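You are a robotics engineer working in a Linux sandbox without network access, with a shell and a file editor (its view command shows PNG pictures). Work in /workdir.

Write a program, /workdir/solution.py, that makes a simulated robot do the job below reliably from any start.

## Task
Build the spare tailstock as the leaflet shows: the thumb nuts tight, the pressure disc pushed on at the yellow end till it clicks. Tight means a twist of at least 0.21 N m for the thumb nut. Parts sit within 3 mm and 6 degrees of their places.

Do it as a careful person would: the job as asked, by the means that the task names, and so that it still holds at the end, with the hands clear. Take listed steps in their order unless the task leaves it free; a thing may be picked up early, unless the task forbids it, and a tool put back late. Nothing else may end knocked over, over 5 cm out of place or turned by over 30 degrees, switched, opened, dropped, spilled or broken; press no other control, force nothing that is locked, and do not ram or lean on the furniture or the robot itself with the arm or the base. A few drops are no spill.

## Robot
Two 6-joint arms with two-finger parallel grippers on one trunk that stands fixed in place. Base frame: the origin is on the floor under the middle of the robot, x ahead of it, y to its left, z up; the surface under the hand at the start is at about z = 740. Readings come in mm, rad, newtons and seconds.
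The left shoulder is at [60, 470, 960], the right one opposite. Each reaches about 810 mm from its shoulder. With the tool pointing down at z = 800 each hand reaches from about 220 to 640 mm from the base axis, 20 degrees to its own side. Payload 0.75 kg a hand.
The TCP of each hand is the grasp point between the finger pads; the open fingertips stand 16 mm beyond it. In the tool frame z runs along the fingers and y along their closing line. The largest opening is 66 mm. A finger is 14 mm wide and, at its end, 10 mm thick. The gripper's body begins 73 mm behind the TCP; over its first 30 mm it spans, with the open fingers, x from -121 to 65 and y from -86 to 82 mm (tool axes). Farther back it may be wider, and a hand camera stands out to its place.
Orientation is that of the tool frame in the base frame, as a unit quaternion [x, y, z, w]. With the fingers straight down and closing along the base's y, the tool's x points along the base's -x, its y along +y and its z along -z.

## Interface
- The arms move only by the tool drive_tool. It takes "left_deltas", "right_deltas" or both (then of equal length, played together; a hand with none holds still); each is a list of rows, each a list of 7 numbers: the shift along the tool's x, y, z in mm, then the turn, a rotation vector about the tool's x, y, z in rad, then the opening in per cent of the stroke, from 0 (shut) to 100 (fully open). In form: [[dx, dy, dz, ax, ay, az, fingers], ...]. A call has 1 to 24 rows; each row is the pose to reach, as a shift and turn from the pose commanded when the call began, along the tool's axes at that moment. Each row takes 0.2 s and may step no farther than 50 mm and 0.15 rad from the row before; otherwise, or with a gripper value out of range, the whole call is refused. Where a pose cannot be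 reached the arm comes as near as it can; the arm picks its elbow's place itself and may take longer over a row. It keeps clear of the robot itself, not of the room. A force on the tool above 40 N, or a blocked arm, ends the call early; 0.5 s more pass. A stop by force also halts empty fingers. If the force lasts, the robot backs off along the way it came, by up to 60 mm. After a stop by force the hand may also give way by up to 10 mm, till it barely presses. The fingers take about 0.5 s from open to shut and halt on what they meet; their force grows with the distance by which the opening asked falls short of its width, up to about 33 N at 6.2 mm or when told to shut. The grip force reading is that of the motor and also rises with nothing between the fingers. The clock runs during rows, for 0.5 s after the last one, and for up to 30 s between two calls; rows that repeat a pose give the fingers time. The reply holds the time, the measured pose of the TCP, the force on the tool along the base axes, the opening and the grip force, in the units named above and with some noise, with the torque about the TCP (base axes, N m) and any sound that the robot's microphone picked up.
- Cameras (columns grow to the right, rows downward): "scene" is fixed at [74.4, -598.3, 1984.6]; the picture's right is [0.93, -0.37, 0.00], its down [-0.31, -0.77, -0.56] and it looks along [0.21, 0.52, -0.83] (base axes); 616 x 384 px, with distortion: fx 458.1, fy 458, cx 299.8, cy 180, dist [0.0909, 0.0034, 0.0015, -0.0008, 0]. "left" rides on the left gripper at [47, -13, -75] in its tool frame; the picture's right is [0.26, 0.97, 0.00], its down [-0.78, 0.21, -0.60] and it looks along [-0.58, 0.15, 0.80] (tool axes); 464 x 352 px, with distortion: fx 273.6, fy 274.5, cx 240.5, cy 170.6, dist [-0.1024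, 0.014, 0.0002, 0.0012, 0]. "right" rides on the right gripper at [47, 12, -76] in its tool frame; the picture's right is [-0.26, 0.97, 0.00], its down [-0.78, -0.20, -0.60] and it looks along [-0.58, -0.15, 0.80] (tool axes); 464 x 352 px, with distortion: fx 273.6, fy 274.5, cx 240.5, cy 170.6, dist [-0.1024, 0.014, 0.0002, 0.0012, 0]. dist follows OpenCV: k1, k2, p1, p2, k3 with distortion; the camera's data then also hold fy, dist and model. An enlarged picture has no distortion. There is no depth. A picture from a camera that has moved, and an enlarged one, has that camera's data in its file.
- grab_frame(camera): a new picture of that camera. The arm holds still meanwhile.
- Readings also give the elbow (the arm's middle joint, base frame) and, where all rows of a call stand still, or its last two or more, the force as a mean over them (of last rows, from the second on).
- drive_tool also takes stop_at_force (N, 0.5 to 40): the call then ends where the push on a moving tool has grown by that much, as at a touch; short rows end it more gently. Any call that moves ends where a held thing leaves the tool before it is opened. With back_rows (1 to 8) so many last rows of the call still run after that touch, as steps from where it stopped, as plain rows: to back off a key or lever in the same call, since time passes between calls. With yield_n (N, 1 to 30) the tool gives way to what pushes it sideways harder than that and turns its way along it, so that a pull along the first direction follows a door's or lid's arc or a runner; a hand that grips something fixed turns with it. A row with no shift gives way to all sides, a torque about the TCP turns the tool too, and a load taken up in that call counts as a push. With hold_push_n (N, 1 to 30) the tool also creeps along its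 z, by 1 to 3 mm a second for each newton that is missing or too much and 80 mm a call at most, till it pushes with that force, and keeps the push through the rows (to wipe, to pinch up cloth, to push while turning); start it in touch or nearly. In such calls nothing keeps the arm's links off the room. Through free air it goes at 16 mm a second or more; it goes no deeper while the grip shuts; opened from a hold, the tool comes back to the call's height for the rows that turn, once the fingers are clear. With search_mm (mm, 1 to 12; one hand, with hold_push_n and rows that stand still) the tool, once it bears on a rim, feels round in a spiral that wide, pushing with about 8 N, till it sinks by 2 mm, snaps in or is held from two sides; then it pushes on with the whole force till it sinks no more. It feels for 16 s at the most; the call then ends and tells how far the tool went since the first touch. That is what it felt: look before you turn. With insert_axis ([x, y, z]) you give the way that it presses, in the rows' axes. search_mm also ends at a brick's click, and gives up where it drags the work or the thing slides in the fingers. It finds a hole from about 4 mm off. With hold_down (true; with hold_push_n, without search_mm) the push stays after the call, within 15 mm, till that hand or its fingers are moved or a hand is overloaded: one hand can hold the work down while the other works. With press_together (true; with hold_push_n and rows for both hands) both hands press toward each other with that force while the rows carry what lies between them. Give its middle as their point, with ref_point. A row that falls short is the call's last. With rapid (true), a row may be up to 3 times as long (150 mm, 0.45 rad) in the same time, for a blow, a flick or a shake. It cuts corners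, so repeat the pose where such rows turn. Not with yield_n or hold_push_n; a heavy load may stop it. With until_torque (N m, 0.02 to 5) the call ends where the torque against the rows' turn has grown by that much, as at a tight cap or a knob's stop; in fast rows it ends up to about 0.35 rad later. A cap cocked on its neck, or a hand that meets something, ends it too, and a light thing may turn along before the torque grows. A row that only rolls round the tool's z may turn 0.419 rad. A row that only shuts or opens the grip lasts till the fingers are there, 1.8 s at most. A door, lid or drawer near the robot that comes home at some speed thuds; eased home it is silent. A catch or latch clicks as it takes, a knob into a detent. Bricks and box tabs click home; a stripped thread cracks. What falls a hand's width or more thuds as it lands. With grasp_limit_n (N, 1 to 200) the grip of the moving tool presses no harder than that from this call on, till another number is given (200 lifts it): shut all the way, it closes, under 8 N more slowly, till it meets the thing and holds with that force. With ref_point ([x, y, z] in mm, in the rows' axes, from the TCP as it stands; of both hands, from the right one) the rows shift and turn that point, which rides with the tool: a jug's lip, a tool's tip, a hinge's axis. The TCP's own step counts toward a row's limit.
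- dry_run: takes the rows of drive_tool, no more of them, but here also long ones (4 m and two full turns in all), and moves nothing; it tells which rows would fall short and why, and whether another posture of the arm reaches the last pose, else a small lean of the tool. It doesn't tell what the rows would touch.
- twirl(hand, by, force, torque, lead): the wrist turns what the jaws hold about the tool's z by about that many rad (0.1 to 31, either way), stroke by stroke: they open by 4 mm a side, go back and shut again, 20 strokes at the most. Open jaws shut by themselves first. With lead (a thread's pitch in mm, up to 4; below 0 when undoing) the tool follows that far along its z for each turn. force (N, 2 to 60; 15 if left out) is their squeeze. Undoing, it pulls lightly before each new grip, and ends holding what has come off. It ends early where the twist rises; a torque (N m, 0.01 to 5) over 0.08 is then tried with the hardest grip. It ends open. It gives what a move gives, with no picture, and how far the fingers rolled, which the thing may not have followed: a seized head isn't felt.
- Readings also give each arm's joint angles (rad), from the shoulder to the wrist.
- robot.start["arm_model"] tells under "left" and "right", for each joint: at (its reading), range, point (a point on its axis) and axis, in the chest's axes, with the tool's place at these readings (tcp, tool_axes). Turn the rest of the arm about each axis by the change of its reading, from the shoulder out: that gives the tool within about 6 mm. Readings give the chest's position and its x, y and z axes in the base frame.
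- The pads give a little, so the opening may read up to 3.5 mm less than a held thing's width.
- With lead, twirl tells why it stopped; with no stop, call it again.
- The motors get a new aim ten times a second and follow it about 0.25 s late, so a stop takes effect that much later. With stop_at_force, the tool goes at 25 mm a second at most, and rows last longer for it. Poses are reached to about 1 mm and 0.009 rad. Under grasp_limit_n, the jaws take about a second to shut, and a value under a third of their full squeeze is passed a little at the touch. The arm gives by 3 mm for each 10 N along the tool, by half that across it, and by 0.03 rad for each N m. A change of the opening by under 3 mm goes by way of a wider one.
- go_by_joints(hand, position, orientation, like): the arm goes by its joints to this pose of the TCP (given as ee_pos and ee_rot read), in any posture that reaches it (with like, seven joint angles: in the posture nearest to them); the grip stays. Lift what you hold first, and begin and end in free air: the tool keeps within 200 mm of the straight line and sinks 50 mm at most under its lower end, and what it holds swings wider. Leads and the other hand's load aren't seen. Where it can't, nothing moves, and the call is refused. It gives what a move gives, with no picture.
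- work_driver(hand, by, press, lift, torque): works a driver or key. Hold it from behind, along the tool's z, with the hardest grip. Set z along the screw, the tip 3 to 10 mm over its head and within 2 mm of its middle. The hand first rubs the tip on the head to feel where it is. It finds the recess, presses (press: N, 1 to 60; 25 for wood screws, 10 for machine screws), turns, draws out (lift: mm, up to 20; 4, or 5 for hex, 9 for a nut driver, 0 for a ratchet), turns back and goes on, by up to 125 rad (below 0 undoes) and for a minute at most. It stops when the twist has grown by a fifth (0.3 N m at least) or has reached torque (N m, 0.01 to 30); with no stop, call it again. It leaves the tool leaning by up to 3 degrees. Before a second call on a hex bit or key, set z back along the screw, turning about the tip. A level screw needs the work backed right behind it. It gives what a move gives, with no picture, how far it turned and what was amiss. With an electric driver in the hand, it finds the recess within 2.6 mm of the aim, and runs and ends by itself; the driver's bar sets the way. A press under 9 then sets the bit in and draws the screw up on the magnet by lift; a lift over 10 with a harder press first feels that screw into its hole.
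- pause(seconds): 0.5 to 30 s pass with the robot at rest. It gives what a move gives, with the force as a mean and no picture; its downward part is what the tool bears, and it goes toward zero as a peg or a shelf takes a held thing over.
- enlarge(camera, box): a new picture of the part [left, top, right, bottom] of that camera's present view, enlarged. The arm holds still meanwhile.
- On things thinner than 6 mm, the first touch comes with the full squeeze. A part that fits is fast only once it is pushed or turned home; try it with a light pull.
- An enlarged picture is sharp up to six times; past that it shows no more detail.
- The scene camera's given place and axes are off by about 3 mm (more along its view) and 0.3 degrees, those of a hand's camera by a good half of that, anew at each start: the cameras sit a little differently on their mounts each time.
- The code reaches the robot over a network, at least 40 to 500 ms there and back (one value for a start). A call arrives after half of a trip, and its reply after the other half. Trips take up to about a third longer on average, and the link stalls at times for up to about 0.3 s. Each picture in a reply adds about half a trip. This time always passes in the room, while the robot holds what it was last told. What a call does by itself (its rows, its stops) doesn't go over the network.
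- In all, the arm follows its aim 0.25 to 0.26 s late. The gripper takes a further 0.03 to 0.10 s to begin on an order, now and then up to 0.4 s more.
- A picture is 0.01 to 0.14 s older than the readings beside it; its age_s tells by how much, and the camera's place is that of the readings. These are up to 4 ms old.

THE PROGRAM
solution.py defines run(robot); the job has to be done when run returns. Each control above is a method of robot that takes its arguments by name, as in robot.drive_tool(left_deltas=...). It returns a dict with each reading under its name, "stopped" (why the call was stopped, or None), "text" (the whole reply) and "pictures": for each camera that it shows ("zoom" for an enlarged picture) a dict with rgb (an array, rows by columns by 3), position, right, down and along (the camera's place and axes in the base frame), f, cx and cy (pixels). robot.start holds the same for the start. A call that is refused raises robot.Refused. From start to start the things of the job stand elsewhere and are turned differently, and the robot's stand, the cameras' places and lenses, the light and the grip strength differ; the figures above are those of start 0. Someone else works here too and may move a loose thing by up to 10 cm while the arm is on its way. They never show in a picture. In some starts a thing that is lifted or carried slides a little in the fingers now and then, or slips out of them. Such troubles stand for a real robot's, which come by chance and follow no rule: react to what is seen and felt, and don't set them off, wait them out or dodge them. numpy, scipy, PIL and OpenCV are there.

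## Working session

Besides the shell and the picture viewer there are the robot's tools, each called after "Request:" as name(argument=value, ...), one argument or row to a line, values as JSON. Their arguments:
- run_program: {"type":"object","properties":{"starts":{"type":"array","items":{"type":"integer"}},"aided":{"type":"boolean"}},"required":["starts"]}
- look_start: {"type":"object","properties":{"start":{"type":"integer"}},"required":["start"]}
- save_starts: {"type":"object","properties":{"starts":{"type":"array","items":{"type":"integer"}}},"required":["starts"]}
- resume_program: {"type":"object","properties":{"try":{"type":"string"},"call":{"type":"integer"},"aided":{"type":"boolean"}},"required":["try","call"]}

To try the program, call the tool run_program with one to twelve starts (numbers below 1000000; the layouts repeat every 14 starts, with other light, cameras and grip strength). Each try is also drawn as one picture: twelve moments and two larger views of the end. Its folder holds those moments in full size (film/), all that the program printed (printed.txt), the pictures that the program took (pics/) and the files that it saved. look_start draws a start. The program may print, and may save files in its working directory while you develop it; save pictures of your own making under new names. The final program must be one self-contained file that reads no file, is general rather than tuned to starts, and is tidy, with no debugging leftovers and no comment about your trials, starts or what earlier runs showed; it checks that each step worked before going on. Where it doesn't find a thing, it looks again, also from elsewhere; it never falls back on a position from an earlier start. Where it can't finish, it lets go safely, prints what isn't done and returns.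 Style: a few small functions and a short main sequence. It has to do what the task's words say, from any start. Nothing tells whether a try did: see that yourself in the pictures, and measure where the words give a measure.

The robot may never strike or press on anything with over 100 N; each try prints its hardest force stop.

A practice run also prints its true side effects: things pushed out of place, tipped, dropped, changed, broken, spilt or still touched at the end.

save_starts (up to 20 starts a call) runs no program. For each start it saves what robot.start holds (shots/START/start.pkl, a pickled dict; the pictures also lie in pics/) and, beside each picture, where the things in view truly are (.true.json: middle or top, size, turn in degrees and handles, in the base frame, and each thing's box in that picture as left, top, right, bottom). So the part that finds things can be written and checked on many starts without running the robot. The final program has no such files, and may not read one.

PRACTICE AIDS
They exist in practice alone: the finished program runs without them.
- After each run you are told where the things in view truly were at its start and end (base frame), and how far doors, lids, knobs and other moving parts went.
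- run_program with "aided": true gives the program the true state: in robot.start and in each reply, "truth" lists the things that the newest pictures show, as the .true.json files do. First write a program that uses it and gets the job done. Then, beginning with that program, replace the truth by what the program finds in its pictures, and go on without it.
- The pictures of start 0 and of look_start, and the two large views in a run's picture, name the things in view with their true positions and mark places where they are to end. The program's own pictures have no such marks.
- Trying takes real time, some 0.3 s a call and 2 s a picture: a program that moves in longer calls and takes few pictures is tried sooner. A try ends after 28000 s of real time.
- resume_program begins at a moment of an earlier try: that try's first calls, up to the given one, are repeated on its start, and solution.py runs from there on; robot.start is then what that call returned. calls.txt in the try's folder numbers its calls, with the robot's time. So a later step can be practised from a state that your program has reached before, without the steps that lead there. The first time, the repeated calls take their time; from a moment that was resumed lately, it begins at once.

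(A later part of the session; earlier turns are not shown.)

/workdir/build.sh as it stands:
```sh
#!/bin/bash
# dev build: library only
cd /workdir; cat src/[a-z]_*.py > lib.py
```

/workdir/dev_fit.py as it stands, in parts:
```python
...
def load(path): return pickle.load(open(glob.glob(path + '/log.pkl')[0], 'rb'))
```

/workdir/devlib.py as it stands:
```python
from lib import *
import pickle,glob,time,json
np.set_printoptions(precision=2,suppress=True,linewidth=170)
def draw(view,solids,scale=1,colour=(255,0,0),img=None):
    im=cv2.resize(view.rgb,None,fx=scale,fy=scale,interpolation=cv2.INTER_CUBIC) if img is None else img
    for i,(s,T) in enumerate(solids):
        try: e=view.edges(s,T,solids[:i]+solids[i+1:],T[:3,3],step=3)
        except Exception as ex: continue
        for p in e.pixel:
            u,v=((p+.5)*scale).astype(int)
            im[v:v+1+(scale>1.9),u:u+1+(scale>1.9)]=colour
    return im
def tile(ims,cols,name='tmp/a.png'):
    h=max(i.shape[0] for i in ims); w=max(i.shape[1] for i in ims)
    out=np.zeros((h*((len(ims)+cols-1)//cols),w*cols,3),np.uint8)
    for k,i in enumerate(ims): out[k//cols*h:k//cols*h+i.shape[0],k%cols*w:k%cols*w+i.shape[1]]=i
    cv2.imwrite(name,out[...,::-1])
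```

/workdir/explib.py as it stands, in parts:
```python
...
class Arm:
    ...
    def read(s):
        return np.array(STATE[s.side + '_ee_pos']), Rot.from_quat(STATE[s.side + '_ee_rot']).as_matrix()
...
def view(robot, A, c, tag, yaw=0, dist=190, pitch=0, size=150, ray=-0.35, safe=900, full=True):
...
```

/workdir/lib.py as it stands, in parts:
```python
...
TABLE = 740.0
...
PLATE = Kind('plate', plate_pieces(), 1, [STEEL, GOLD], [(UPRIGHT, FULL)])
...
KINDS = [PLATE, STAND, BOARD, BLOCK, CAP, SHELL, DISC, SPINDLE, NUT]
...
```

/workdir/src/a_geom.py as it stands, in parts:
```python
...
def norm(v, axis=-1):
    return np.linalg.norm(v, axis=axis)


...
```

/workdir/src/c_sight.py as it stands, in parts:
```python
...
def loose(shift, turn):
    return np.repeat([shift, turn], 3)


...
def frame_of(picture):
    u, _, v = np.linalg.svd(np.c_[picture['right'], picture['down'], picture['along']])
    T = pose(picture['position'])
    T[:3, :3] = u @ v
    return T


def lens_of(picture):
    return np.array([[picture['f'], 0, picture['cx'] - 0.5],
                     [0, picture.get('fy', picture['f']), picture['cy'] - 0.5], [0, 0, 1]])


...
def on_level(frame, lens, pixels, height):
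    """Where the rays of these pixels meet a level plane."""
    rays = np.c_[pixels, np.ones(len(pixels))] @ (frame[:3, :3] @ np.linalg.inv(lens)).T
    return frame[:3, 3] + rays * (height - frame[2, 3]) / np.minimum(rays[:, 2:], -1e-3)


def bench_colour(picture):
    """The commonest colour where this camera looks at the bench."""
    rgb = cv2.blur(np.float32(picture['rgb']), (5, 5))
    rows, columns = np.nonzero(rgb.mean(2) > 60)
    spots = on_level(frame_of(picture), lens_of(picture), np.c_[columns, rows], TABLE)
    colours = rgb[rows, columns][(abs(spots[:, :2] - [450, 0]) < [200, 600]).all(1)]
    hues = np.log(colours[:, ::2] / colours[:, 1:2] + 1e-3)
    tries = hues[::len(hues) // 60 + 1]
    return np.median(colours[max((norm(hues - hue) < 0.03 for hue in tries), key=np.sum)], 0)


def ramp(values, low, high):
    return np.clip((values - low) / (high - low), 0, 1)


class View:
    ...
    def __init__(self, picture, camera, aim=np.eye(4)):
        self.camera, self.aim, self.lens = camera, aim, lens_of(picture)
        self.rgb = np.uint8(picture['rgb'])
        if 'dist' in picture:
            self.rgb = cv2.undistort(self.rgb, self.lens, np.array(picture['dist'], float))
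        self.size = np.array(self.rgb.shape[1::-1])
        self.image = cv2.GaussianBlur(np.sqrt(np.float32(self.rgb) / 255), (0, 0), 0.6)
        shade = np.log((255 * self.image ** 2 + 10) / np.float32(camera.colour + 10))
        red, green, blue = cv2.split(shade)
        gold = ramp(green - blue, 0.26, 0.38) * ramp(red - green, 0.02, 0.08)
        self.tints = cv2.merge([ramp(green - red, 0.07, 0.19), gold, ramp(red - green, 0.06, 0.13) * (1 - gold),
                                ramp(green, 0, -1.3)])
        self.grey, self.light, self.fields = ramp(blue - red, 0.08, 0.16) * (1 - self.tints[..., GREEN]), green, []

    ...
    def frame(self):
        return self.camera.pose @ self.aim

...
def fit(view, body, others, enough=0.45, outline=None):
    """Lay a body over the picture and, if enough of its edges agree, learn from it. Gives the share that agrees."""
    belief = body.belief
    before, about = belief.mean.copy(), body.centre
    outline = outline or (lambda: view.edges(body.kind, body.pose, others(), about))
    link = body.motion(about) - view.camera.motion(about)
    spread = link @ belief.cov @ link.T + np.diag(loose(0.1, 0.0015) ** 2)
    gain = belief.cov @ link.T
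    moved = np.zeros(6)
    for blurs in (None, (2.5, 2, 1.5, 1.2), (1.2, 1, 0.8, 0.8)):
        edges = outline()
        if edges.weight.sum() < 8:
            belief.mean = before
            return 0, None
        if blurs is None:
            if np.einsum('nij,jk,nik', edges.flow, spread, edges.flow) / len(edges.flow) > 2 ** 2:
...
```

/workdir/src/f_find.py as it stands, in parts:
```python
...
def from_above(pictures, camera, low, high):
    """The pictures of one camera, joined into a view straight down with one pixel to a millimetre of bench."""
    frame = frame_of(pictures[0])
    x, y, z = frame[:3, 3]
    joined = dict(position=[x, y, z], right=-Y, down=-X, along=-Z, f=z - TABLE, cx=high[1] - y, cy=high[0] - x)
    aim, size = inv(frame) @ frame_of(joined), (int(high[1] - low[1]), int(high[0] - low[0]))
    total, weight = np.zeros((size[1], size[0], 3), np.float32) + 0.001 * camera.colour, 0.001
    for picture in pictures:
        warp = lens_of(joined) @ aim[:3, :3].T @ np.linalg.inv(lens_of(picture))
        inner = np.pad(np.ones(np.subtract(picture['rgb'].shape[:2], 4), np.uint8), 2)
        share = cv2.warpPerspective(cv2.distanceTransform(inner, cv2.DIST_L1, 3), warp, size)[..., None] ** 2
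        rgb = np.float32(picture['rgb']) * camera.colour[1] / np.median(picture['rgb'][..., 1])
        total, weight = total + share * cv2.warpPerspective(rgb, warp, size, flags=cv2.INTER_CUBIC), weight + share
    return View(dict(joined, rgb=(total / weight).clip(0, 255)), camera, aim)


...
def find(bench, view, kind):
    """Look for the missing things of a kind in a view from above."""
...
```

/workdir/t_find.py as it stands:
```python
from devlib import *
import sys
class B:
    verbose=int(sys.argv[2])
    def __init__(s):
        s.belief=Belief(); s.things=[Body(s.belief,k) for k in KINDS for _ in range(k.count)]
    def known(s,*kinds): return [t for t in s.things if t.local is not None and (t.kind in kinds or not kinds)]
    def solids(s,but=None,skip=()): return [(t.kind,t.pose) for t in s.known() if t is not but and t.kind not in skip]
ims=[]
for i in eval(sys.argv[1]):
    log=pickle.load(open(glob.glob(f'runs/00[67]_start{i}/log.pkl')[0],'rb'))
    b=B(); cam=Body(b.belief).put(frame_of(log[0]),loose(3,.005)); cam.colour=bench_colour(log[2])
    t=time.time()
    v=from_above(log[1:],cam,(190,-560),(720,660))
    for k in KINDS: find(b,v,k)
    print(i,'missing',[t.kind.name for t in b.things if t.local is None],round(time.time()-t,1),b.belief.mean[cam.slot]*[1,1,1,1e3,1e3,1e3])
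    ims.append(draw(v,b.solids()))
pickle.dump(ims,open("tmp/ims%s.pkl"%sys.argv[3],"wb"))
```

```bash
cd /workdir; python3 - <<'E'
s=open('src/c_sight.py').read()
a=s.index('def bench_colour('); b=s.index('def ramp(')
s=s[:a]+'''def hues(colours):
    return np.log((colours[..., ::2] + 1.0) / (colours[..., 1:2] + 1.0))


def bench_colour(picture):
    """The commonest colour where this camera looks at the bench."""
    rgb = cv2.blur(np.float32(picture['rgb']), (5, 5))
    rows, columns = np.nonzero(rgb.mean(2) > 60)
    spots = on_level(frame_of(picture), lens_of(picture), np.c_[columns, rows], TABLE)
    colours = rgb[rows, columns][(abs(spots[:, :2] - [450, 0]) < [200, 600]).all(1)]
    alike = (norm(hues(colours) - hue) < 0.03 for hue in hues(colours[::len(colours) // 60 + 1]))
    return np.median(colours[max(alike, key=np.sum)], 0)


def exposure(rgb, colour):
    """How much brighter than the given colour the bench is in this picture."""
    rgb = cv2.blur(np.float32(rgb), (5, 5))[::4, ::4]
    bench = rgb[(norm(hues(rgb) - hues(colour)) < 0.035) & (rgb[..., 1] > 0.5 * colour[1])]
    return np.percentile(bench[:, 1], 65) / colour[1] if len(bench) > 200 else 1


'''+s[b:]
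s=s.replace("np.float32(camera.colour + 10)","np.float32(camera.colour * exposure(self.rgb, camera.colour) + 10)")
s=s.replace('''    spread = link @ belief.cov @ link.T + np.diag(loose(0.1, 0.0015) ** 2)
''','''    size_error = np.r_[about - view.frame[:3, 3], 0, 0, 0] * 0.4 / body.kind.radius
    spread = link @ belief.cov @ link.T + np.diag(loose(0.1, 0.0015) ** 2) + np.outer(size_error, size_error)
''')
open('src/c_sight.py','w').write(s)
s=open('src/f_find.py').read()
s=s.replace("np.float32(picture['rgb']) * camera.colour[1] / np.median(picture['rgb'][..., 1])","np.float32(picture['rgb'] / exposure(picture['rgb'], camera.colour))")
open('src/f_find.py','w').write(s)
s=open('t_find.py').read()
s=s.replace("cam.colour=bench_colour(log[2])","cam.colour=bench_colour(log[0])")
s=s.replace("    for k in KINDS: find(b,v,k)","    for k in KINDS:\n        find(b,v,k)\n        if k is PLATE: print('after plate',b.belief.mean[cam.slot][2].round(1))")
open('t_find.py','w').write(s)
E
export OMP_NUM_THREADS=1 OPENBLAS_NUM_THREADS=1; ./build.sh; python3 t_find.py "[2,3,5,6]" 1 0 > tmp/f0.txt & python3 t_find.py "[8,13,0,1]" 1 1 > tmp/f1.txt; wait; cat tmp/f0.txt tmp/f1.txt | grep -v -E " True 0.[6-9]" | cut -c1-110; python3 -c "
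from devlib import *
a=pickle.load(open('tmp/ims0.pkl','rb'));b=pickle.load(open('tmp/ims1.pkl','rb'));tile([a[1],a[3],b[0]],1)"
```

```text
after plate 3.3
   shell True 0.56 0.83 [342. 196. 750.] [-0. -0.  1.]
   spindle False 0.62 0.32 [576.  42. 773.] [ 0. -1. -0.]
   nut False 0.52 0.48 [ 417. -139.  754.] [-0. -1.  0.]
2 missing [] 16.2 [-2.16 -6.   11.15 -2.77  1.26  1.46]
after plate 1.2
   spindle rest True 0.51 0.59 [601. 190. 744.] [0. 0. 1.]
   nut board True 0.55 0.66 [ 335. -185.  748.] [-0.  0.  1.]
   nut True 0.58 0.62 [629.  54. 754.] [-0. -1. -0.]
3 missing ['block', 'disc', 'nut', 'nut', 'nut'] 15.3 [-4.51  0.89  8.48  2.12 -0.59 -2.53]
after plate 0.5
   nut board True 0.54 0.69 [ 292. -131.  748.] [-0.  0.  1.]
5 missing ['nut', 'nut', 'nut', 'nut'] 13.8 [-2.4   0.77  9.46  5.92 -0.08 -0.44]
after plate 3.1
   shell True 0.36 0.73 [ 583. -165.  763.] [-1. -0. -0.]
   disc True 0.58 0.68 [554.  35. 777.] [ 0. -1. -0.]
6 missing ['spindle', 'nut', 'nut'] 14.2 [-0.88  2.96 10.22  2.58  0.72 -0.68]
after plate 0.5
   cap True 0.53 0.78 [303.  31. 759.] [ 0. -0.  1.]
   shell True 0.51 0.79 [ 504. -197.  750.] [ 0. -0. -1.]
   spindle False 0.65 0.32 [578. 309. 773.] [-0. -1. -0.]
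   nut True 0.57 0.35 [ 484. -550.  754.] [ 0. -1. -0.]
8 missing [] 14.0 [-1.68  0.88  6.91 -2.22  2.66 -0.41]
after plate 2.6
   spindle rest True 0.56 0.51 [547.  73. 744.] [0. 0. 1.]
   shell True 0.46 0.63 [ 460. -200.  750.] [-0.  0. -1.]
13 missing ['nut board', 'nut', 'nut'] 12.7 [-7.23 -8.7  10.83  3.24  0.09 -1.32]
after plate 4.3
   spindle rest True 0.57 0.51 [579. 194. 744.] [ 0. -0.  1.]
   nut board False 0.54 0.61 [ 346. -151.  748.] [-0. -0.  1.]
   nut False 0.58 0.36 [581. 326. 763.] [ 0. -1.  0.]
0 missing ['spindle'] 14.0 [-4.83 -6.08 14.65 -1.19 -2.09  5.27]
after plate 2.4
   spindle False 0.66 0.33 [580. 230. 773.] [ 0. -1.  0.]
   nut False 0.54 0.46 [ 338. -421.  754.] [-0.  0. -1.]
1 missing [] 14.4 [-1.93  1.55 10.51  8.49 -1.78 -1.45]
```

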